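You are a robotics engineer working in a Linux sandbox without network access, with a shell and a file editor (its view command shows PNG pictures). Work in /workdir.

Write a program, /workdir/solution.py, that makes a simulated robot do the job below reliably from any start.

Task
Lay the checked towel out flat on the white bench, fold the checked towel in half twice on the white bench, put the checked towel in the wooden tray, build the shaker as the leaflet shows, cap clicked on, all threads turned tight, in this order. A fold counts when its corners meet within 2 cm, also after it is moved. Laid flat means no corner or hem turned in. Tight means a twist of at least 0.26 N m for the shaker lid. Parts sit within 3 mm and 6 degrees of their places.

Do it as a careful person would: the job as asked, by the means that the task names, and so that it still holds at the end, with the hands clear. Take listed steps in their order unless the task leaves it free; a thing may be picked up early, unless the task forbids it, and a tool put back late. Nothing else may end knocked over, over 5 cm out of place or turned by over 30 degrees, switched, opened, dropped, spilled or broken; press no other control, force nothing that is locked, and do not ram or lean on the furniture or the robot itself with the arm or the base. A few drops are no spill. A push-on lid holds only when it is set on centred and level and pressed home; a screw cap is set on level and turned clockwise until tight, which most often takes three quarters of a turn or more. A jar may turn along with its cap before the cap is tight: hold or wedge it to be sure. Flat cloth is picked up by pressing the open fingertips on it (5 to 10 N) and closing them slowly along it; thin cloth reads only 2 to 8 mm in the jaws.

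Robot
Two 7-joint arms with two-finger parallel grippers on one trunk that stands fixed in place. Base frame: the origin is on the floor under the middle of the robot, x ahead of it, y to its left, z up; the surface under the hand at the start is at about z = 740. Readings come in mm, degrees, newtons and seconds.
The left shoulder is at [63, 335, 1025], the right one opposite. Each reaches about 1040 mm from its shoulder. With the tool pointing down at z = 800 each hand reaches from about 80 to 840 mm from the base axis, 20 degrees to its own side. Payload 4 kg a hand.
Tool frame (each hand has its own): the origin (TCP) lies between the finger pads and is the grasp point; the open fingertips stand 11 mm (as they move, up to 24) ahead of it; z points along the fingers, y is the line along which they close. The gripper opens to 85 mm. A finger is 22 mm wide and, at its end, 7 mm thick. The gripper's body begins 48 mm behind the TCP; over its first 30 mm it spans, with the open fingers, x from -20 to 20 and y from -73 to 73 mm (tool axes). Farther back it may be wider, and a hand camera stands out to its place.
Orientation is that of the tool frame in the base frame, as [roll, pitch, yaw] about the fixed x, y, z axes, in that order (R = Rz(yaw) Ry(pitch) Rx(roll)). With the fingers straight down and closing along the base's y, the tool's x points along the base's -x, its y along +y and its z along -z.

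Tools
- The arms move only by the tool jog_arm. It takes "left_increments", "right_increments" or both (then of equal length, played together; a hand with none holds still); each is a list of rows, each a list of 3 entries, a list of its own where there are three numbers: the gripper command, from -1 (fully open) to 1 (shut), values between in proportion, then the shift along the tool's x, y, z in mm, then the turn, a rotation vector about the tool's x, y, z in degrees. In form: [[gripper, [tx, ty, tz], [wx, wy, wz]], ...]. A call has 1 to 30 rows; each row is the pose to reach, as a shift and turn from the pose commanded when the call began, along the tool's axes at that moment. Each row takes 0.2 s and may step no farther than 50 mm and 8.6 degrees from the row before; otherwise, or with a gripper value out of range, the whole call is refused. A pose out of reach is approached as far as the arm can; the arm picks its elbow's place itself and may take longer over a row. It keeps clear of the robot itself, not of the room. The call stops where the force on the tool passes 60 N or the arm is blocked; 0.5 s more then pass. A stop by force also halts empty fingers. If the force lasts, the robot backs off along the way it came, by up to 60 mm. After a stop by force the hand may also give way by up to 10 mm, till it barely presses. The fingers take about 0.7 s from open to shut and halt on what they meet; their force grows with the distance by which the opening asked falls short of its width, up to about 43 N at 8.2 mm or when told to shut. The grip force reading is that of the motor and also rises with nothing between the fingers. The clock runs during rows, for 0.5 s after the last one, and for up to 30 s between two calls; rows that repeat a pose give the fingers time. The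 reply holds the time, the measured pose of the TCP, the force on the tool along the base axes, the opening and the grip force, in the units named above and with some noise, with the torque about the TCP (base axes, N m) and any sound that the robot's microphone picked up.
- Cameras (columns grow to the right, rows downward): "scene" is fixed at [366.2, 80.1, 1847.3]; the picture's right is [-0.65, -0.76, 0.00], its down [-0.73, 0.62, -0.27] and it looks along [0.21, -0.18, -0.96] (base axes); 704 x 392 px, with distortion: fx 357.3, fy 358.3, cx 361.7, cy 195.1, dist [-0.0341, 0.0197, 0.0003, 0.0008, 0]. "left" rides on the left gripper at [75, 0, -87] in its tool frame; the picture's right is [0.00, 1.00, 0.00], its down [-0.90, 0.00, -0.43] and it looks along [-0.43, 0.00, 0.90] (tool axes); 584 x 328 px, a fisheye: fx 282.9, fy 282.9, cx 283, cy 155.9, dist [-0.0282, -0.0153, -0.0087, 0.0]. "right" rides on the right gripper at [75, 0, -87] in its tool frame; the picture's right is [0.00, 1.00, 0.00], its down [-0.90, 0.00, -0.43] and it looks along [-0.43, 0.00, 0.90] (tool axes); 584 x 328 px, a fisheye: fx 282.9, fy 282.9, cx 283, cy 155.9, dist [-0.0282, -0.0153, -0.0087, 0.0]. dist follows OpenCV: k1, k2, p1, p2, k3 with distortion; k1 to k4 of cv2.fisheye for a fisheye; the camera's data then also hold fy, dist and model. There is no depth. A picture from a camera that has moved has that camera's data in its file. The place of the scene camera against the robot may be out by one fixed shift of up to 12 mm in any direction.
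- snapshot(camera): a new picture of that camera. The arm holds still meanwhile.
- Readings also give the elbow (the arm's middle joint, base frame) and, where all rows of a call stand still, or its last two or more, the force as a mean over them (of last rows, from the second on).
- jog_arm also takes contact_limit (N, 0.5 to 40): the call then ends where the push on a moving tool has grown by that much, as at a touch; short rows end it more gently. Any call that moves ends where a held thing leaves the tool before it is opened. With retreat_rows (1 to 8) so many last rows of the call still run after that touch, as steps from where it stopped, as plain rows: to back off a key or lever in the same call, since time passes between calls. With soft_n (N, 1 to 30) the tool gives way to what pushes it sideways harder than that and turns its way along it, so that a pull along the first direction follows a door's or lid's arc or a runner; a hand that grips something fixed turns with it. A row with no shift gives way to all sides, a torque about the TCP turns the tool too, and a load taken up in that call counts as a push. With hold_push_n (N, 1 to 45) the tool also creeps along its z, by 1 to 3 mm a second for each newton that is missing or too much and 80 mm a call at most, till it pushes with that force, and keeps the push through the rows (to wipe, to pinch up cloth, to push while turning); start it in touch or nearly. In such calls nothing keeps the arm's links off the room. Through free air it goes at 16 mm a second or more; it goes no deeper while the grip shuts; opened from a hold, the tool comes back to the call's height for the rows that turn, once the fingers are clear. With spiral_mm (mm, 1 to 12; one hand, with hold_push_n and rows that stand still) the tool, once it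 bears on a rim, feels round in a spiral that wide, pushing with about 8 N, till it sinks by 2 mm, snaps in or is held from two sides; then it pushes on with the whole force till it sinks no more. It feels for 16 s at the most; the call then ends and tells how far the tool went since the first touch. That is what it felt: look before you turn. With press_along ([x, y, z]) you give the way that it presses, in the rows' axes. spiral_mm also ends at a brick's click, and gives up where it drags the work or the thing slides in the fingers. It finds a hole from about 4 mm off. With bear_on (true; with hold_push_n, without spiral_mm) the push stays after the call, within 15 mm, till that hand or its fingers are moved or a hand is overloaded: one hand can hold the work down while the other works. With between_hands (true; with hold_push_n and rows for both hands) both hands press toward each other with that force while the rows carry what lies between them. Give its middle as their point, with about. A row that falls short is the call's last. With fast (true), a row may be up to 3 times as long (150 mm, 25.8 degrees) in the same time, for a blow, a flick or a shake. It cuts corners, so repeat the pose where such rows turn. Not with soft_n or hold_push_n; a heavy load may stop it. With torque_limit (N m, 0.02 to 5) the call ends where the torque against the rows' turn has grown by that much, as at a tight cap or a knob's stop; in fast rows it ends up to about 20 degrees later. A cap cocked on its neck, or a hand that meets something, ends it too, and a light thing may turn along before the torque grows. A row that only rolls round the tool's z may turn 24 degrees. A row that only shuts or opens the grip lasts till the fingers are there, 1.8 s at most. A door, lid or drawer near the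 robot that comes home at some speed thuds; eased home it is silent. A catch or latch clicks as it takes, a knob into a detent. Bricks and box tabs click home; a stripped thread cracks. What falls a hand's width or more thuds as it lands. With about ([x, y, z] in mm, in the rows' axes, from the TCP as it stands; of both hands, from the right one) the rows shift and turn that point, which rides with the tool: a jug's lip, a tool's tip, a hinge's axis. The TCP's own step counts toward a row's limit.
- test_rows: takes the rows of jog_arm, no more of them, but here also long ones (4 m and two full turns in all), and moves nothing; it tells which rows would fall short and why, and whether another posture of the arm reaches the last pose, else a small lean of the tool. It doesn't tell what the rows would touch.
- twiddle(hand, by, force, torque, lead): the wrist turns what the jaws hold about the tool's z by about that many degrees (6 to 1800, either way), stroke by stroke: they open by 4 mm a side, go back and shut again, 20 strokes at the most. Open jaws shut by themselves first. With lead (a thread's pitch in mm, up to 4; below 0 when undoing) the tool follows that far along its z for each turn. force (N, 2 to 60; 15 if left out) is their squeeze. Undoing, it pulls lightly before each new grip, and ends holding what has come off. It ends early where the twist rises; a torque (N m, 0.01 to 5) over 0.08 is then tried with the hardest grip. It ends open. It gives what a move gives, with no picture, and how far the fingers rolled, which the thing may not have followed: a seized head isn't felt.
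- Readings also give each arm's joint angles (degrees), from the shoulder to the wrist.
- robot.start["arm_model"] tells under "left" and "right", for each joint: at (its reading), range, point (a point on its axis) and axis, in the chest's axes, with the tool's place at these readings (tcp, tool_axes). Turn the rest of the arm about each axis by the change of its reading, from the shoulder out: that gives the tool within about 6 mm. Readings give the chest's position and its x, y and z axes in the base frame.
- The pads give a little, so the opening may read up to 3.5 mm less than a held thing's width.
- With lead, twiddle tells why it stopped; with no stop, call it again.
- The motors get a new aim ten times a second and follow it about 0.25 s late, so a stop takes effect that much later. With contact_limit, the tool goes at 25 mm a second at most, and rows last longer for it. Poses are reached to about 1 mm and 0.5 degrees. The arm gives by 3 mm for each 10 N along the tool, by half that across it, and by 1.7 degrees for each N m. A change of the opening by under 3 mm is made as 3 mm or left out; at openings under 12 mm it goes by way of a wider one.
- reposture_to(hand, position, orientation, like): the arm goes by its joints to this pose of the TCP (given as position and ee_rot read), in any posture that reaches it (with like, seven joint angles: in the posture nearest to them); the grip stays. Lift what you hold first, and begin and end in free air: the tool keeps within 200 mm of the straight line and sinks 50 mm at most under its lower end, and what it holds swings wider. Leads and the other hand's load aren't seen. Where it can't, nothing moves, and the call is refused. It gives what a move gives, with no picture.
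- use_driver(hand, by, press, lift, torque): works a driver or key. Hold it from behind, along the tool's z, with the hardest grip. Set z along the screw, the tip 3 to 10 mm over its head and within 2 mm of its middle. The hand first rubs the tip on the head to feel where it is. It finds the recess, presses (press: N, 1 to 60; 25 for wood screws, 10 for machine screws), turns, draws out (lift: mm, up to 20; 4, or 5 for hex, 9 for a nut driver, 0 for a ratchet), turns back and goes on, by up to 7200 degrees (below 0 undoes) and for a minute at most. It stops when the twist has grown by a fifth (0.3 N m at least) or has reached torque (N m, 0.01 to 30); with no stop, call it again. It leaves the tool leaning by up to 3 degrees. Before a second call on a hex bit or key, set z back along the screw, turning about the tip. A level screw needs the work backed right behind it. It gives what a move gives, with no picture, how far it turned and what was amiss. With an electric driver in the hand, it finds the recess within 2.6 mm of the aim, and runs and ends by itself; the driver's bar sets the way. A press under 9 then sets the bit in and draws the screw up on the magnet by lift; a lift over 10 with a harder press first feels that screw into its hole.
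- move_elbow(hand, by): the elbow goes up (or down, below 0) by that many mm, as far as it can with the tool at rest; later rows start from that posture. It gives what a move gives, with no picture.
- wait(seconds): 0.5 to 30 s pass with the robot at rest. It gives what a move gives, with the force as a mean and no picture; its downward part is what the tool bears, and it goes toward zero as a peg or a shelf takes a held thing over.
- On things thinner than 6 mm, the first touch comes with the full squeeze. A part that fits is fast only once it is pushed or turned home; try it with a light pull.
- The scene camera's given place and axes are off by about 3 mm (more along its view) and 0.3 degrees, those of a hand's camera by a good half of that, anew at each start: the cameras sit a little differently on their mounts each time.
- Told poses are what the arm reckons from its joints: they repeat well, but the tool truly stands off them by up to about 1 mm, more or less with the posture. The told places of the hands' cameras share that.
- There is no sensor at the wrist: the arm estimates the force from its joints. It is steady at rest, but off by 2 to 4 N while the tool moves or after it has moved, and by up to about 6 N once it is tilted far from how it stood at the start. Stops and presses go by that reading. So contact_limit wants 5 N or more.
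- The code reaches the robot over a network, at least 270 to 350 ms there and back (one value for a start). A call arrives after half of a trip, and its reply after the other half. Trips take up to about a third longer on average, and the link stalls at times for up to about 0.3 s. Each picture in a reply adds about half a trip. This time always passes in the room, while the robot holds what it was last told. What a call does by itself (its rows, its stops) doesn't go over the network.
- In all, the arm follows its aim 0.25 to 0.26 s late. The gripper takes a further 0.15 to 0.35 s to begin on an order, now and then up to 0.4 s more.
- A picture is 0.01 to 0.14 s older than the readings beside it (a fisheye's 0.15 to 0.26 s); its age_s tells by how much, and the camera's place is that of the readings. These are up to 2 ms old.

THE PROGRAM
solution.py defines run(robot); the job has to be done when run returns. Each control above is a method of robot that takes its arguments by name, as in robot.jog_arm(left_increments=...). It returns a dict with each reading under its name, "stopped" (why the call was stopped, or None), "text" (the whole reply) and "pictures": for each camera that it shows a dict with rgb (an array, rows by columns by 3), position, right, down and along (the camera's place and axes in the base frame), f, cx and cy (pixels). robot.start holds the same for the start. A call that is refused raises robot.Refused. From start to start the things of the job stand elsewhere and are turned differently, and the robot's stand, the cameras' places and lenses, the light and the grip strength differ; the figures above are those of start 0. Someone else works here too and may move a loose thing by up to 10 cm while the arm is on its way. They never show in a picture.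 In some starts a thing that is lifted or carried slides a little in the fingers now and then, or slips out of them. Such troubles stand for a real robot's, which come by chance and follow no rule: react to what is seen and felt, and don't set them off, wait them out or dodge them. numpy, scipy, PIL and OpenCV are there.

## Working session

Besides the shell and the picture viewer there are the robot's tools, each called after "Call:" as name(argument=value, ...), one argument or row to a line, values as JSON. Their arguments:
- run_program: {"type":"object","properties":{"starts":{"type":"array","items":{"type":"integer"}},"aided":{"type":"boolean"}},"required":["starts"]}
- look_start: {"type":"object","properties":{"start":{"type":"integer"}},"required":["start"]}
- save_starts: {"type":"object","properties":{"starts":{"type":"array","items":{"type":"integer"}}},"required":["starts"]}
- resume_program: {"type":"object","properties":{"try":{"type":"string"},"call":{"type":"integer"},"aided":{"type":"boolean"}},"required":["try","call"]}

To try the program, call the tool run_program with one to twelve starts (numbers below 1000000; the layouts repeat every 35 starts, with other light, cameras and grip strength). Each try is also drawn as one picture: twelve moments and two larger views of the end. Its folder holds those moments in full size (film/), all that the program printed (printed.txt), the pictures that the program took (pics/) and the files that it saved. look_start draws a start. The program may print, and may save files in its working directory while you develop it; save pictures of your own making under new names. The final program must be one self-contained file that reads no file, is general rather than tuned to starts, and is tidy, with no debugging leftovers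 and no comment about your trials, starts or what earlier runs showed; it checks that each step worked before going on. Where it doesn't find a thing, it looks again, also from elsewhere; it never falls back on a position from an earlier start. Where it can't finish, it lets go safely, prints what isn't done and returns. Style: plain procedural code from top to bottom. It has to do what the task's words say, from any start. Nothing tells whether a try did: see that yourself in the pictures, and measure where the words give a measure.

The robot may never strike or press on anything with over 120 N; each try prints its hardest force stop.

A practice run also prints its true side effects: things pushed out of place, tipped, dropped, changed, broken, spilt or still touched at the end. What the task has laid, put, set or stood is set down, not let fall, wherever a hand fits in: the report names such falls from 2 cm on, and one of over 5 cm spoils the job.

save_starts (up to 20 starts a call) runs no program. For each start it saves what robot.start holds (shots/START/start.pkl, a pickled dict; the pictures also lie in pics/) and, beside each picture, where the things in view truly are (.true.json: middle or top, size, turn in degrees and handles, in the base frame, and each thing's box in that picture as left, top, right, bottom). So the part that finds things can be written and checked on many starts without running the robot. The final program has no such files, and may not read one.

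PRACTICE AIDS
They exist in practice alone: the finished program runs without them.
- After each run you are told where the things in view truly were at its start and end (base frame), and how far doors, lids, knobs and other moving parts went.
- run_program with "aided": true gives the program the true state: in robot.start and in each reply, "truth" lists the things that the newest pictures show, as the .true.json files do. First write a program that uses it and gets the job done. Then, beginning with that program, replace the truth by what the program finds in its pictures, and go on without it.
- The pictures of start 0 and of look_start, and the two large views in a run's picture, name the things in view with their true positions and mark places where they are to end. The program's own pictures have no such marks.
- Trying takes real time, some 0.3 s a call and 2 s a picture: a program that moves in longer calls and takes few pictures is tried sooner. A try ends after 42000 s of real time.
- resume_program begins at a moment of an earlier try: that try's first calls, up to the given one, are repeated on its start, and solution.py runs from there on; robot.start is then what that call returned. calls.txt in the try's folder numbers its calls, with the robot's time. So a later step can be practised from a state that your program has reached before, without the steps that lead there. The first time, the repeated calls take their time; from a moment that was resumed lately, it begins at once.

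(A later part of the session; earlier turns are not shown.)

Call:
run_program(
  starts=[0,2,3,9,14,17,20,22,23,27,28,33],
  aided=true,
)

```text
start 0: the program ran to its end; ended at 291 s after 133 calls; force stops 0; side effects: none; picture: runs/046_start0/film.png
truly, at the start (base frame, mm): checked towel middle [554.0, -120.0, 743.0], its own corners [[347.0, 43.0, 744.0], [586.0, -129.0, 743.0], [723.0, -298.0, 741.0], [488.0, -103.0, 742.0]], 57% lying open; white bench top [680.0, 210.0, 740.0], turned -90.0 degrees; linen tray top [576.0, 215.0, 746.0], turned -75.0 degrees; shaker bottle middle [656.0, -438.0, 823.0], turned -16.0 degrees; wire mixing ball middle [441.0, -326.0, 768.0], turned -88.0 degrees; strainer middle [531.0, -323.0, 767.0], turned -88.0 degrees; carry ring middle [533.0, -407.0, 752.0], turned -88.0 degrees; shaker lid middle [409.0, -460.0, 764.0], turned -154.0 degrees; spout cap middle [663.0, -356.0, 758.0], turned 114.0 degrees; grey draining board middle [533.0, -365.0, 746.0], turned -88.0 degrees; wooden tray middle [576.0, 215.0, 752.0], turned -75.0 degrees
truly, at the end (base frame, mm): checked towel middle [568.0, 227.0, 750.0], its own corners [[471.0, 143.0, 755.0], [476.0, 136.0, 747.0], [479.0, 137.0, 749.0], [480.0, 128.0, 750.0]], 27% lying open; white bench top [680.0, 210.0, 740.0], turned -90.0 degrees; linen tray top [569.0, 241.0, 746.0], turned -75.0 degrees; shaker bottle middle [656.0, -438.0, 823.0], turned -16.0 degrees; wire mixing ball middle [441.0, -326.0, 768.0], turned -88.0 degrees; strainer middle [531.0, -323.0, 767.0], turned -88.0 degrees; carry ring middle [533.0, -407.0, 752.0], turned -88.0 degrees; shaker lid middle [409.0, -460.0, 764.0], turned -154.0 degrees;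 spout cap middle [663.0, -356.0, 758.0], turned 114.0 degrees; wooden tray middle [569.0, 241.0, 752.0], turned -75.0 degrees; grey draining board middle [533.0, -365.0, 746.0], turned -88.0 degrees; pink t-shirt middle [521.0, 483.0, 773.0], its own corners (two of the hem, then the upper outer ends) [[516.0, 485.0, 768.0], [520.0, 457.0, 741.0], [539.0, 532.0, 741.0], [565.0, 384.0, 741.0]], the middle of its top edge [593.0, 473.0, 742.0], 18% lying open; shaker leaflet middle [896.0, -166.0, 873.0], turned -96.0 degrees

start 2: the program ran to its end; ended at 304 s after 132 calls; force stops 0; side effects: none; picture: runs/046_start2/film.png
truly, at the start (base frame, mm): checked towel middle [604.0, -220.0, 743.0], its own corners [[397.0, -57.0, 744.0], [636.0, -229.0, 743.0], [773.0, -398.0, 741.0], [538.0, -203.0, 742.0]], 57% lying open; white bench top [730.0, 110.0, 740.0], turned -90.0 degrees; linen tray top [698.0, 138.0, 746.0], turned -99.0 degrees; shaker bottle middle [668.0, -516.0, 823.0], turned -124.0 degrees; wire mixing ball middle [470.0, -418.0, 768.0], turned -90.0 degrees; strainer middle [560.0, -418.0, 767.0], turned -90.0 degrees; carry ring middle [558.0, -502.0, 752.0], turned -90.0 degrees; shaker lid middle [427.0, -483.0, 767.0], turned -173.0 degrees; spout cap middle [472.0, -562.0, 750.0], turned -161.0 degrees; wooden tray middle [698.0, 138.0, 752.0], turned -99.0 degrees; grey draining board middle [560.0, -460.0, 746.0], turned -90.0 degrees
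truly, at the end (base frame, mm): checked towel middle [698.0, 126.0, 750.0], its own corners [[576.0, 81.0, 751.0], [577.0, 79.0, 747.0], [578.0, 77.0, 748.0], [576.0, 76.0, 750.0]], 27% lying open; white bench top [730.0, 110.0, 740.0], turned -90.0 degrees; linen tray top [698.0, 138.0, 746.0], turned -99.0 degrees; shaker bottle middle [668.0, -516.0, 823.0], turned -124.0 degrees; wire mixing ball middle [470.0, -418.0, 768.0], turned -90.0 degrees; strainer middle [560.0, -418.0, 767.0], turned -90.0 degrees; carry ring middle [558.0, -502.0, 752.0], turned -90.0 degrees; shaker lid middle [427.0, -483.0, 767.0], turned -173.0 degrees; spout cap middle [472.0, -562.0, 750.0], turned -161.0 degrees; wooden tray middle [698.0, 138.0, 752.0], turned -99.0 degrees; grey draining board middle [560.0, -460.0, 746.0], turned -90.0 degrees; shaker leaflet middle [943.0, -322.0, 873.0], turned -91.0 degrees; pink t-shirt middle [571.0, 383.0, 773.0], its own corners (two of the hem, then the upper outer ends) [[566.0, 385.0, 768.0], [570.0, 357.0, 741.0], [589.0, 432.0, 741.0], [615.0, 284.0, 741.0]], the middle of its top edge [643.0, 373.0, 742.0], 18% lying open

start 3: the program ran to its end; ended at 349 s after 146 calls; force stops 0; side effects: none; picture: runs/046_start3/film.png
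truly, at the start (base frame, mm): checked towel middle [604.0, -120.0, 743.0], its own corners [[397.0, 43.0, 744.0], [636.0, -129.0, 743.0], [773.0, -298.0, 741.0], [538.0, -103.0, 742.0]], 57% lying open; white bench top [730.0, 210.0, 740.0], turned -90.0 degrees; linen tray top [582.0, 166.0, 746.0], turned -87.0 degrees; shaker bottle middle [689.0, -421.0, 823.0], turned 116.0 degrees; wire mixing ball middle [470.0, -318.0, 768.0], turned -90.0 degrees; strainer middle [560.0, -318.0, 767.0], turned -90.0 degrees; carry ring middle [558.0, -402.0, 752.0], turned -90.0 degrees; shaker lid middle [448.0, -444.0, 765.0], turned 37.0 degrees; spout cap middle [461.0, -243.0, 750.0], turned -18.0 degrees; grey draining board middle [560.0, -360.0, 746.0], turned -90.0 degrees; wooden tray middle [582.0, 166.0, 752.0], turned -87.0 degrees
truly, at the end (base frame, mm): checked towel middle [581.0, 197.0, 750.0], its own corners [[470.0, 131.0, 753.0], [471.0, 130.0, 747.0], [473.0, 127.0, 748.0], [473.0, 124.0, 749.0]], 27% lying open; white bench top [730.0, 210.0, 740.0], turned -90.0 degrees; linen tray top [580.0, 205.0, 746.0], turned -87.0 degrees; shaker bottle middle [689.0, -421.0, 823.0], turned 116.0 degrees; wire mixing ball middle [470.0, -319.0, 768.0], turned -90.0 degrees; strainer middle [560.0, -318.0, 767.0], turned -90.0 degrees; carry ring middle [559.0, -402.0, 752.0], turned -90.0 degrees; shaker lid middle [448.0, -445.0, 765.0], turned 37.0 degrees; spout cap middle [637.0, -310.0, 758.0], turned -18.0 degrees; wooden tray middle [580.0, 205.0, 752.0], turned -87.0 degrees; grey draining board middle [560.0, -360.0, 746.0], turned -90.0 degrees; shaker leaflet middle [938.0, -147.0, 873.0], turned -93.0 degrees; pink t-shirt middle [571.0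, 483.0, 773.0], its own corners (two of the hem, then the upper outer ends) [[566.0, 485.0, 768.0], [570.0, 457.0, 741.0], [589.0, 532.0, 741.0], [615.0, 384.0, 741.0]], the middle of its top edge [643.0, 473.0, 742.0], 18% lying open

start 9: the program ran to its end; ended at 376 s after 159 calls; force stops 0; side effects: none; picture: runs/046_start9/film.png
truly, at the start (base frame, mm): checked towel middle [504.0, -220.0, 743.0], its own corners [[297.0, -57.0, 744.0], [536.0, -229.0, 743.0], [673.0, -398.0, 741.0], [438.0, -203.0, 742.0]], 57% lying open; white bench top [630.0, 110.0, 740.0], turned -90.0 degrees; linen tray top [483.0, 143.0, 746.0], turned -94.0 degrees; shaker bottle middle [601.0, -507.0, 823.0], turned 33.0 degrees; wire mixing ball middle [379.0, -415.0, 768.0], turned -90.0 degrees; strainer middle [469.0, -415.0, 767.0], turned -90.0 degrees; carry ring middle [468.0, -499.0, 752.0], turned -90.0 degrees; shaker lid middle [371.0, -499.0, 767.0], turned -90.0 degrees; spout cap middle [554.0, -415.0, 758.0], turned -90.0 degrees; wooden tray middle [483.0, 143.0, 752.0], turned -94.0 degrees; grey draining board middle [469.0, -457.0, 746.0], turned -90.0 degrees; shaker leaflet middle [805.0, -263.0, 873.0], turned -89.0 degrees
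truly, at the end (base frame, mm): checked towel middle [482.0, 133.0, 750.0], its own corners [[364.0, 78.0, 756.0], [369.0, 84.0, 747.0], [367.0, 79.0, 749.0], [364.0, 74.0, 750.0]], 27% lying open; white bench top [630.0, 110.0, 740.0], turned -90.0 degrees; linen tray top [483.0, 143.0, 746.0], turned -94.0 degrees; shaker bottle middle [601.0, -507.0, 823.0], turned 33.0 degrees; wire mixing ball middle [379.0, -415.0, 768.0], turned -90.0 degrees; strainer middle [469.0, -415.0, 767.0], turned -90.0 degrees; carry ring middle [468.0, -499.0, 752.0], turned -90.0 degrees; shaker lid middle [371.0, -499.0, 767.0], turned -90.0 degrees; spout cap middle [554.0, -415.0, 758.0], turned -90.0 degrees; wooden tray middle [483.0, 143.0, 752.0], turned -94.0 degrees; grey draining board middle [469.0, -457.0, 746.0], turned -90.0 degrees; pink t-shirt middle [471.0, 383.0, 773.0], its own corners (two of the hem, then the upper outer ends) [[466.0, 385.0, 768.0], [470.0, 357.0, 741.0], [489.0, 432.0, 741.0], [515.0, 284.0, 741.0]], the middle of its top edge [543.0, 373.0, 742.0], 18% lying open; shaker leaflet middle [828.0, -263.0, 873.0], turned -88.0 degrees

start 14: the program ran to its end; ended at 295 s after 129 calls; force stops 0; side effects: none; picture: runs/046_start14/film.png
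truly, at the start (base frame, mm): checked towel middle [504.0, -120.0, 743.0], its own corners [[297.0, 43.0, 744.0], [536.0, -129.0, 743.0], [673.0, -298.0, 741.0], [438.0, -103.0, 742.0]], 57% lying open; white bench top [630.0, 210.0, 740.0], turned -90.0 degrees; linen tray top [490.0, 222.0, 746.0], turned -84.0 degrees; shaker bottle middle [681.0, -453.0, 815.0], turned 141.0 degrees; wire mixing ball middle [370.0, -318.0, 768.0], turned -90.0 degrees; strainer middle [460.0, -318.0, 767.0], turned -90.0 degrees; carry ring middle [693.0, -360.0, 744.0], turned 85.0 degrees; shaker lid middle [309.0, -379.0, 764.0], turned -1.0 degrees; spout cap middle [363.0, -466.0, 750.0], turned 48.0 degrees; wooden tray middle [490.0, 222.0, 752.0], turned -84.0 degrees; grey draining board middle [460.0, -360.0, 746.0], turned -90.0 degrees
truly, at the end (base frame, mm): checked towel middle [484.0, 210.0, 750.0], its own corners [[377.0, 135.0, 752.0], [375.0, 137.0, 748.0], [377.0, 136.0, 749.0], [382.0, 128.0, 749.0]], 27% lying open; white bench top [630.0, 210.0, 740.0], turned -90.0 degrees; linen tray top [490.0, 222.0, 746.0], turned -84.0 degrees; shaker bottle middle [681.0, -453.0, 815.0], turned 141.0 degrees; wire mixing ball middle [370.0, -318.0, 768.0], turned -90.0 degrees; strainer middle [460.0, -318.0, 767.0], turned -90.0 degrees; carry ring middle [693.0, -360.0, 744.0], turned 85.0 degrees; shaker lid middle [309.0, -379.0, 764.0], turned -1.0 degrees; spout cap middle [363.0, -466.0, 750.0], turned 48.0 degrees; wooden tray middle [490.0, 222.0, 752.0], turned -84.0 degrees; grey draining board middle [460.0, -360.0, 746.0], turned -90.0 degrees; pink t-shirt middle [471.0, 483.0, 773.0], its own corners (two of the hem, then the upper outer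 ends) [[466.0, 485.0, 768.0], [470.0, 457.0, 741.0], [489.0, 532.0, 741.0], [515.0, 384.0, 741.0]], the middle of its top edge [543.0, 473.0, 742.0], 18% lying open; shaker leaflet middle [861.0, -235.0, 873.0], turned -88.0 degrees

start 17: the program ran to its end; ended at 366 s after 157 calls; force stops 0; side effects: none; picture: runs/046_start17/film.png
truly, at the start (base frame, mm): checked towel middle [454.0, -220.0, 743.0], its own corners [[247.0, -57.0, 744.0], [486.0, -229.0, 743.0], [623.0, -398.0, 741.0], [388.0, -203.0, 742.0]], 57% lying open; white bench top [580.0, 110.0, 740.0], turned -90.0 degrees; linen tray top [469.0, 131.0, 746.0], turned -78.0 degrees; shaker bottle middle [495.0, -505.0, 823.0], turned -90.0 degrees; wire mixing ball middle [315.0, -424.0, 768.0], turned -90.0 degrees; strainer middle [596.0, -502.0, 759.0], turned -90.0 degrees; carry ring middle [404.0, -509.0, 752.0], turned -90.0 degrees; shaker lid middle [307.0, -508.0, 767.0], turned -90.0 degrees; spout cap middle [628.0, -424.0, 750.0], turned -145.0 degrees; grey draining board middle [405.0, -467.0, 746.0], turned -90.0 degrees; wooden tray middle [469.0, 131.0, 752.0], turned -78.0 degrees
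truly, at the end (base frame, mm): checked towel middle [465.0, 121.0, 750.0], its own corners [[366.0, 34.0, 754.0], [377.0, 37.0, 747.0], [369.0, 34.0, 748.0], [368.0, 29.0, 750.0]], 27% lying open; white bench top [580.0, 110.0, 740.0], turned -90.0 degrees; linen tray top [469.0, 131.0, 746.0], turned -78.0 degrees; shaker bottle middle [495.0, -505.0, 823.0], turned -90.0 degrees; wire mixing ball middle [315.0, -424.0, 768.0], turned -90.0 degrees; strainer middle [596.0, -502.0, 759.0], turned -90.0 degrees; carry ring middle [404.0, -509.0, 752.0], turned -90.0 degrees; shaker lid middle [307.0, -508.0, 767.0], turned -90.0 degrees; spout cap middle [628.0, -424.0, 750.0], turned -145.0 degrees; wooden tray middle [469.0, 131.0, 752.0], turned -78.0 degrees; grey draining board middle [405.0, -467.0, 746.0], turned -90.0 degrees; shaker leaflet middle [785.0, -276.0, 873.0], turned -92.0 degrees; pink t-shirt middle [421.0, 383.0, 773.0], its own corners (two of the hem, then the upper outer ends) [[416.0, 385.0, 768.0], [420.0, 357.0, 741.0], [439.0, 432.0, 741.0], [465.0, 284.0, 741.0]], the middle of its top edge [493.0, 373.0, 742.0], 18% lying open

start 20: the program ran to its end; ended at 295 s after 129 calls; force stops 0; side effects: none; picture: runs/046_start20/film.png
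truly, at the start (base frame, mm): checked towel middle [454.0, -170.0, 743.0], its own corners [[247.0, -7.0, 744.0], [486.0, -179.0, 743.0], [623.0, -348.0, 741.0], [388.0, -153.0, 742.0]], 57% lying open; white bench top [580.0, 160.0, 740.0], turned -90.0 degrees; linen tray top [465.0, 153.0, 746.0], turned -93.0 degrees; shaker bottle middle [637.0, -453.0, 815.0], turned 126.0 degrees; wire mixing ball middle [359.0, -403.0, 767.0], turned -75.0 degrees; strainer middle [398.0, -375.0, 767.0], turned -94.0 degrees; carry ring middle [390.0, -458.0, 752.0], turned -94.0 degrees; shaker lid middle [245.0, -492.0, 763.0], turned 131.0 degrees; spout cap middle [268.0, -394.0, 758.0], turned 14.0 degrees; grey draining board middle [395.0, -416.0, 746.0], turned -94.0 degrees; wooden tray middle [465.0, 153.0, 752.0], turned -93.0 degrees; shaker leaflet middle [762.0, -171.0, 873.0], turned -93.0 degrees
truly, at the end (base frame, mm): checked towel middle [463.0, 143.0, 752.0], its own corners [[344.0, 94.0, 754.0], [348.0, 89.0, 747.0], [346.0, 85.0, 749.0], [344.0, 90.0, 753.0]], 27% lying open; white bench top [580.0, 160.0, 740.0], turned -90.0 degrees; linen tray top [465.0, 153.0, 746.0], turned -93.0 degrees; shaker bottle middle [637.0, -453.0, 815.0], turned 126.0 degrees; wire mixing ball middle [359.0, -403.0, 767.0], turned -75.0 degrees; strainer middle [398.0, -375.0, 767.0], turned -94.0 degrees; carry ring middle [390.0, -458.0, 752.0], turned -94.0 degrees; shaker lid middle [245.0, -492.0, 763.0], turned 131.0 degrees; spout cap middle [268.0, -394.0, 758.0], turned 14.0 degrees; wooden tray middle [465.0, 153.0, 752.0], turned -93.0 degrees; grey draining board middle [395.0, -416.0, 746.0], turned -94.0 degrees; shaker leaflet middle [783.0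, -170.0, 873.0], turned -90.0 degrees; pink t-shirt middle [421.0, 433.0, 773.0], its own corners (two of the hem, then the upper outer ends) [[416.0, 435.0, 768.0], [420.0, 407.0, 741.0], [439.0, 482.0, 741.0], [465.0, 334.0, 741.0]], the middle of its top edge [493.0, 423.0, 742.0], 18% lying open

start 22: the program ran to its end; ended at 317 s after 135 calls; force stops 0; side effects: none; picture: runs/046_start22/film.png
truly, at the start (base frame, mm): checked towel middle [562.0, -138.0, 743.0], its own corners [[353.0, 22.0, 744.0], [594.0, -147.0, 743.0], [734.0, -314.0, 741.0], [496.0, -122.0, 742.0]], 58% lying open; white bench top [680.0, 160.0, 740.0], turned -90.0 degrees; linen tray top [575.0, 164.0, 746.0], turned -91.0 degrees; shaker bottle middle [600.0, -448.0, 823.0], turned -90.0 degrees; wire mixing ball middle [420.0, -368.0, 768.0], turned -90.0 degrees; strainer middle [705.0, -407.0, 759.0], turned 55.0 degrees; carry ring middle [508.0, -452.0, 752.0], turned -90.0 degrees; shaker lid middle [389.0, -451.0, 767.0], turned -157.0 degrees; spout cap middle [474.0, -383.0, 758.0], turned -126.0 degrees; grey draining board middle [510.0, -410.0, 746.0], turned -90.0 degrees
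truly, at the end (base frame, mm): checked towel middle [578.0, 179.0, 751.0], its own corners [[462.0, 123.0, 752.0], [464.0, 118.0, 747.0], [466.0, 115.0, 748.0], [465.0, 116.0, 752.0]], 27% lying open; white bench top [680.0, 160.0, 740.0], turned -90.0 degrees; linen tray top [577.0, 189.0, 746.0], turned -91.0 degrees; shaker bottle middle [600.0, -448.0, 823.0], turned -90.0 degrees; wire mixing ball middle [420.0, -368.0, 768.0], turned -90.0 degrees; strainer middle [705.0, -407.0, 759.0], turned 55.0 degrees; carry ring middle [508.0, -452.0, 752.0], turned -90.0 degrees; shaker lid middle [389.0, -451.0, 767.0], turned -157.0 degrees; spout cap middle [474.0, -383.0, 758.0], turned -126.0 degrees; wooden tray middle [577.0, 189.0, 752.0], turned -91.0 degrees; grey draining board middle [510.0, -410.0, 746.0], turned -90.0 degrees; pink t-shirt middle [521.0, 433.0, 773.0], its own corners (two of the hem, then the upper outer ends) [[516.0, 435.0, 768.0], [520.0, 407.0, 741.0], [539.0, 482.0, 741.0], [565.0, 334.0, 741.0]], the middle of its top edge [593.0, 423.0, 742.0], 18% lying open; shaker leaflet middle [916.0, -253.0, 873.0], turned -90.0 degrees

start 23: the program ran to its end; ended at 379 s after 154 calls; force stops 0; side effects: none; picture: runs/046_start23/film.png
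truly, at the start (base frame, mm): checked towel middle [554.0, -220.0, 743.0], its own corners [[347.0, -57.0, 744.0], [586.0, -229.0, 743.0], [723.0, -398.0, 741.0], [488.0, -203.0, 742.0]], 57% lying open; white bench top [680.0, 110.0, 740.0], turned -90.0 degrees; linen tray top [622.0, 133.0, 746.0], turned -85.0 degrees; shaker bottle middle [633.0, -518.0, 823.0], turned -33.0 degrees; wire mixing ball middle [420.0, -418.0, 768.0], turned -90.0 degrees; strainer middle [510.0, -418.0, 767.0], turned -90.0 degrees; carry ring middle [529.0, -534.0, 752.0], turned -139.0 degrees; shaker lid middle [416.0, -530.0, 767.0], turned -168.0 degrees; spout cap middle [348.0, -431.0, 750.0], turned -140.0 degrees; grey draining board middle [510.0, -460.0, 746.0], turned -90.0 degrees; wooden tray middle [622.0, 133.0, 752.0], turned -85.0 degrees
truly, at the end (base frame, mm): checked towel middle [619.0, 119.0, 750.0], its own corners [[511.0, 49.0, 753.0], [511.0, 48.0, 747.0], [510.0, 46.0, 749.0], [512.0, 44.0, 750.0]], 26% lying open; white bench top [680.0, 110.0, 740.0], turned -90.0 degrees; linen tray top [622.0, 133.0, 746.0], turned -85.0 degrees; shaker bottle middle [633.0, -518.0, 823.0], turned -33.0 degrees; wire mixing ball middle [420.0, -418.0, 768.0], turned -90.0 degrees; strainer middle [510.0, -418.0, 767.0], turned -90.0 degrees; carry ring middle [529.0, -534.0, 752.0], turned -139.0 degrees; shaker lid middle [416.0, -530.0, 767.0], turned -168.0 degrees; spout cap middle [348.0, -431.0, 750.0], turned -140.0 degrees; wooden tray middle [622.0, 133.0, 752.0], turned -85.0 degrees; grey draining board middle [510.0, -460.0, 746.0], turned -90.0 degrees; shaker leaflet middle [909.0, -329.0, 873.0], turned -91.0 degrees; pink t-shirt middle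 [521.0, 383.0, 773.0], its own corners (two of the hem, then the upper outer ends) [[516.0, 385.0, 768.0], [520.0, 357.0, 741.0], [539.0, 432.0, 741.0], [565.0, 284.0, 741.0]], the middle of its top edge [593.0, 373.0, 742.0], 18% lying open

start 27: the program ran to its end; ended at 354 s after 154 calls; force stops 0; side effects: none; picture: runs/046_start27/film.png
truly, at the start (base frame, mm): checked towel middle [604.0, -70.0, 743.0], its own corners [[397.0, 93.0, 744.0], [636.0, -79.0, 743.0], [773.0, -248.0, 741.0], [538.0, -53.0, 742.0]], 57% lying open; white bench top [730.0, 260.0, 740.0], turned -90.0 degrees; linen tray top [641.0, 288.0, 746.0], turned -82.0 degrees; shaker bottle middle [646.0, -349.0, 823.0], turned -88.0 degrees; wire mixing ball middle [464.0, -275.0, 768.0], turned -88.0 degrees; strainer middle [554.0, -272.0, 767.0], turned -88.0 degrees; carry ring middle [555.0, -356.0, 752.0], turned -88.0 degrees; shaker lid middle [404.0, -348.0, 764.0], turned 65.0 degrees; spout cap middle [828.0, -358.0, 750.0], turned -16.0 degrees; grey draining board middle [555.0, -314.0, 746.0], turned -88.0 degrees; wooden tray middle [641.0, 288.0, 752.0], turned -82.0 degrees
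truly, at the end (base frame, mm): checked towel middle [658.0, 280.0, 755.0], its own corners [[539.0, 193.0, 750.0], [531.0, 190.0, 747.0], [539.0, 195.0, 749.0], [716.0, 348.0, 750.0]], 29% lying open; white bench top [730.0, 260.0, 740.0], turned -90.0 degrees; linen tray top [641.0, 288.0, 746.0], turned -82.0 degrees; shaker bottle middle [646.0, -349.0, 823.0], turned -88.0 degrees; wire mixing ball middle [464.0, -275.0, 768.0], turned -88.0 degrees; strainer middle [554.0, -272.0, 767.0], turned -88.0 degrees; carry ring middle [555.0, -356.0, 752.0], turned -88.0 degrees; shaker lid middle [404.0, -348.0, 764.0], turned 65.0 degrees; spout cap middle [828.0, -358.0, 750.0], turned -16.0 degrees; wooden tray middle [641.0, 288.0, 752.0], turned -82.0 degrees; grey draining board middle [555.0, -314.0, 746.0], turned -88.0 degrees; pink t-shirt middle [571.0, 533.0, 773.0], its own corners (two of the hem, then the upper outer ends) [[566.0, 535.0, 768.0], [570.0, 507.0, 741.0], [589.0, 582.0, 741.0], [615.0, 434.0, 741.0]], the middle of its top edge [643.0, 523.0, 742.0], 18% lying open; shaker leaflet middle [946.0, -87.0, 873.0], turned -92.0 degrees

start 28: the program ran to its end; ended at 276 s after 117 calls; force stops 0; side effects: none; picture: runs/046_start28/film.png
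truly, at the start (base frame, mm): checked towel middle [554.0, -170.0, 743.0], its own corners [[347.0, -7.0, 744.0], [586.0, -179.0, 743.0], [723.0, -348.0, 741.0], [488.0, -153.0, 742.0]], 57% lying open; white bench top [680.0, 160.0, 740.0], turned -90.0 degrees; linen tray top [634.0, 162.0, 746.0], turned -85.0 degrees; shaker bottle middle [642.0, -491.0, 823.0], turned -156.0 degrees; wire mixing ball middle [436.0, -371.0, 768.0], turned -93.0 degrees; strainer middle [525.0, -376.0, 767.0], turned -93.0 degrees; carry ring middle [534.0, -471.0, 752.0], turned -151.0 degrees; shaker lid middle [423.0, -454.0, 767.0], turned -93.0 degrees; spout cap middle [635.0, -402.0, 758.0], turned -159.0 degrees; grey draining board middle [523.0, -418.0, 746.0], turned -93.0 degrees
truly, at the end (base frame, mm): checked towel middle [636.0, 156.0, 750.0], its own corners [[526.0, 85.0, 752.0], [530.0, 81.0, 747.0], [530.0, 82.0, 749.0], [529.0, 77.0, 750.0]], 26% lying open; white bench top [680.0, 160.0, 740.0], turned -90.0 degrees; linen tray top [634.0, 162.0, 746.0], turned -85.0 degrees; shaker bottle middle [642.0, -491.0, 823.0], turned -156.0 degrees; wire mixing ball middle [436.0, -371.0, 768.0], turned -93.0 degrees; strainer middle [525.0, -376.0, 767.0], turned -93.0 degrees; carry ring middle [534.0, -471.0, 752.0], turned -151.0 degrees; shaker lid middle [423.0, -454.0, 767.0], turned -93.0 degrees; spout cap middle [635.0, -402.0, 758.0], turned -159.0 degrees; wooden tray middle [634.0, 162.0, 752.0], turned -85.0 degrees; grey draining board middle [523.0, -418.0, 746.0], turned -93.0 degrees; shaker leaflet middle [886.0, -196.0, 873.0], turned -93.0 degrees; pink t-shirt middle [521.0, 433.0, 773.0], its own corners (two of the hem, then the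 upper outer ends) [[516.0, 435.0, 768.0], [520.0, 407.0, 741.0], [539.0, 482.0, 741.0], [565.0, 334.0, 741.0]], the middle of its top edge [593.0, 423.0, 742.0], 18% lying open

start 33: the program ran to its end; ended at 310 s after 131 calls; force stops 0; side effects: none; picture: runs/046_start33/film.png
truly, at the start (base frame, mm): checked towel middle [604.0, -220.0, 743.0], its own corners [[397.0, -57.0, 744.0], [636.0, -229.0, 743.0], [773.0, -398.0, 741.0], [538.0, -203.0, 742.0]], 57% lying open; white bench top [730.0, 110.0, 740.0], turned -90.0 degrees; linen tray top [586.0, 128.0, 746.0], turned -101.0 degrees; shaker bottle middle [791.0, -436.0, 800.0], turned 98.0 degrees; wire mixing ball middle [470.0, -418.0, 768.0], turned -90.0 degrees; strainer middle [560.0, -418.0, 767.0], turned -90.0 degrees; carry ring middle [604.0, -504.0, 752.0], turned -3.0 degrees; shaker lid middle [455.0, -548.0, 766.0], turned 99.0 degrees; spout cap middle [744.0, -534.0, 750.0], turned -38.0 degrees; wooden tray middle [586.0, 128.0, 752.0], turned -101.0 degrees; grey draining board middle [560.0, -460.0, 746.0], turned -90.0 degrees
truly, at the end (base frame, mm): checked towel middle [587.0, 119.0, 751.0], its own corners [[463.0, 79.0, 753.0], [466.0, 76.0, 747.0], [465.0, 72.0, 749.0], [463.0, 76.0, 751.0]], 27% lying open; white bench top [730.0, 110.0, 740.0], turned -90.0 degrees; linen tray top [586.0, 128.0, 746.0], turned -101.0 degrees; shaker bottle middle [791.0, -436.0, 800.0], turned 98.0 degrees; wire mixing ball middle [470.0, -418.0, 768.0], turned -90.0 degrees; strainer middle [560.0, -418.0, 767.0], turned -90.0 degrees; carry ring middle [604.0, -504.0, 752.0], turned -3.0 degrees; shaker lid middle [455.0, -548.0, 765.0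], turned 99.0 degrees; spout cap middle [744.0, -534.0, 750.0], turned -38.0 degrees; wooden tray middle [586.0, 128.0, 752.0], turned -101.0 degrees; grey draining board middle [560.0, -460.0, 746.0], turned -90.0 degrees; shaker leaflet middle [929.0, -310.0, 873.0], turned -90.0 degrees; pink t-shirt middle [571.0, 383.0, 773.0], its own corners (two of the hem, then the upper outer ends) [[566.0, 384.0, 768.0], [570.0, 357.0, 741.0], [589.0, 432.0, 741.0], [615.0, 284.0, 741.0]], the middle of its top edge [643.0, 373.0, 742.0], 18% lying open
```

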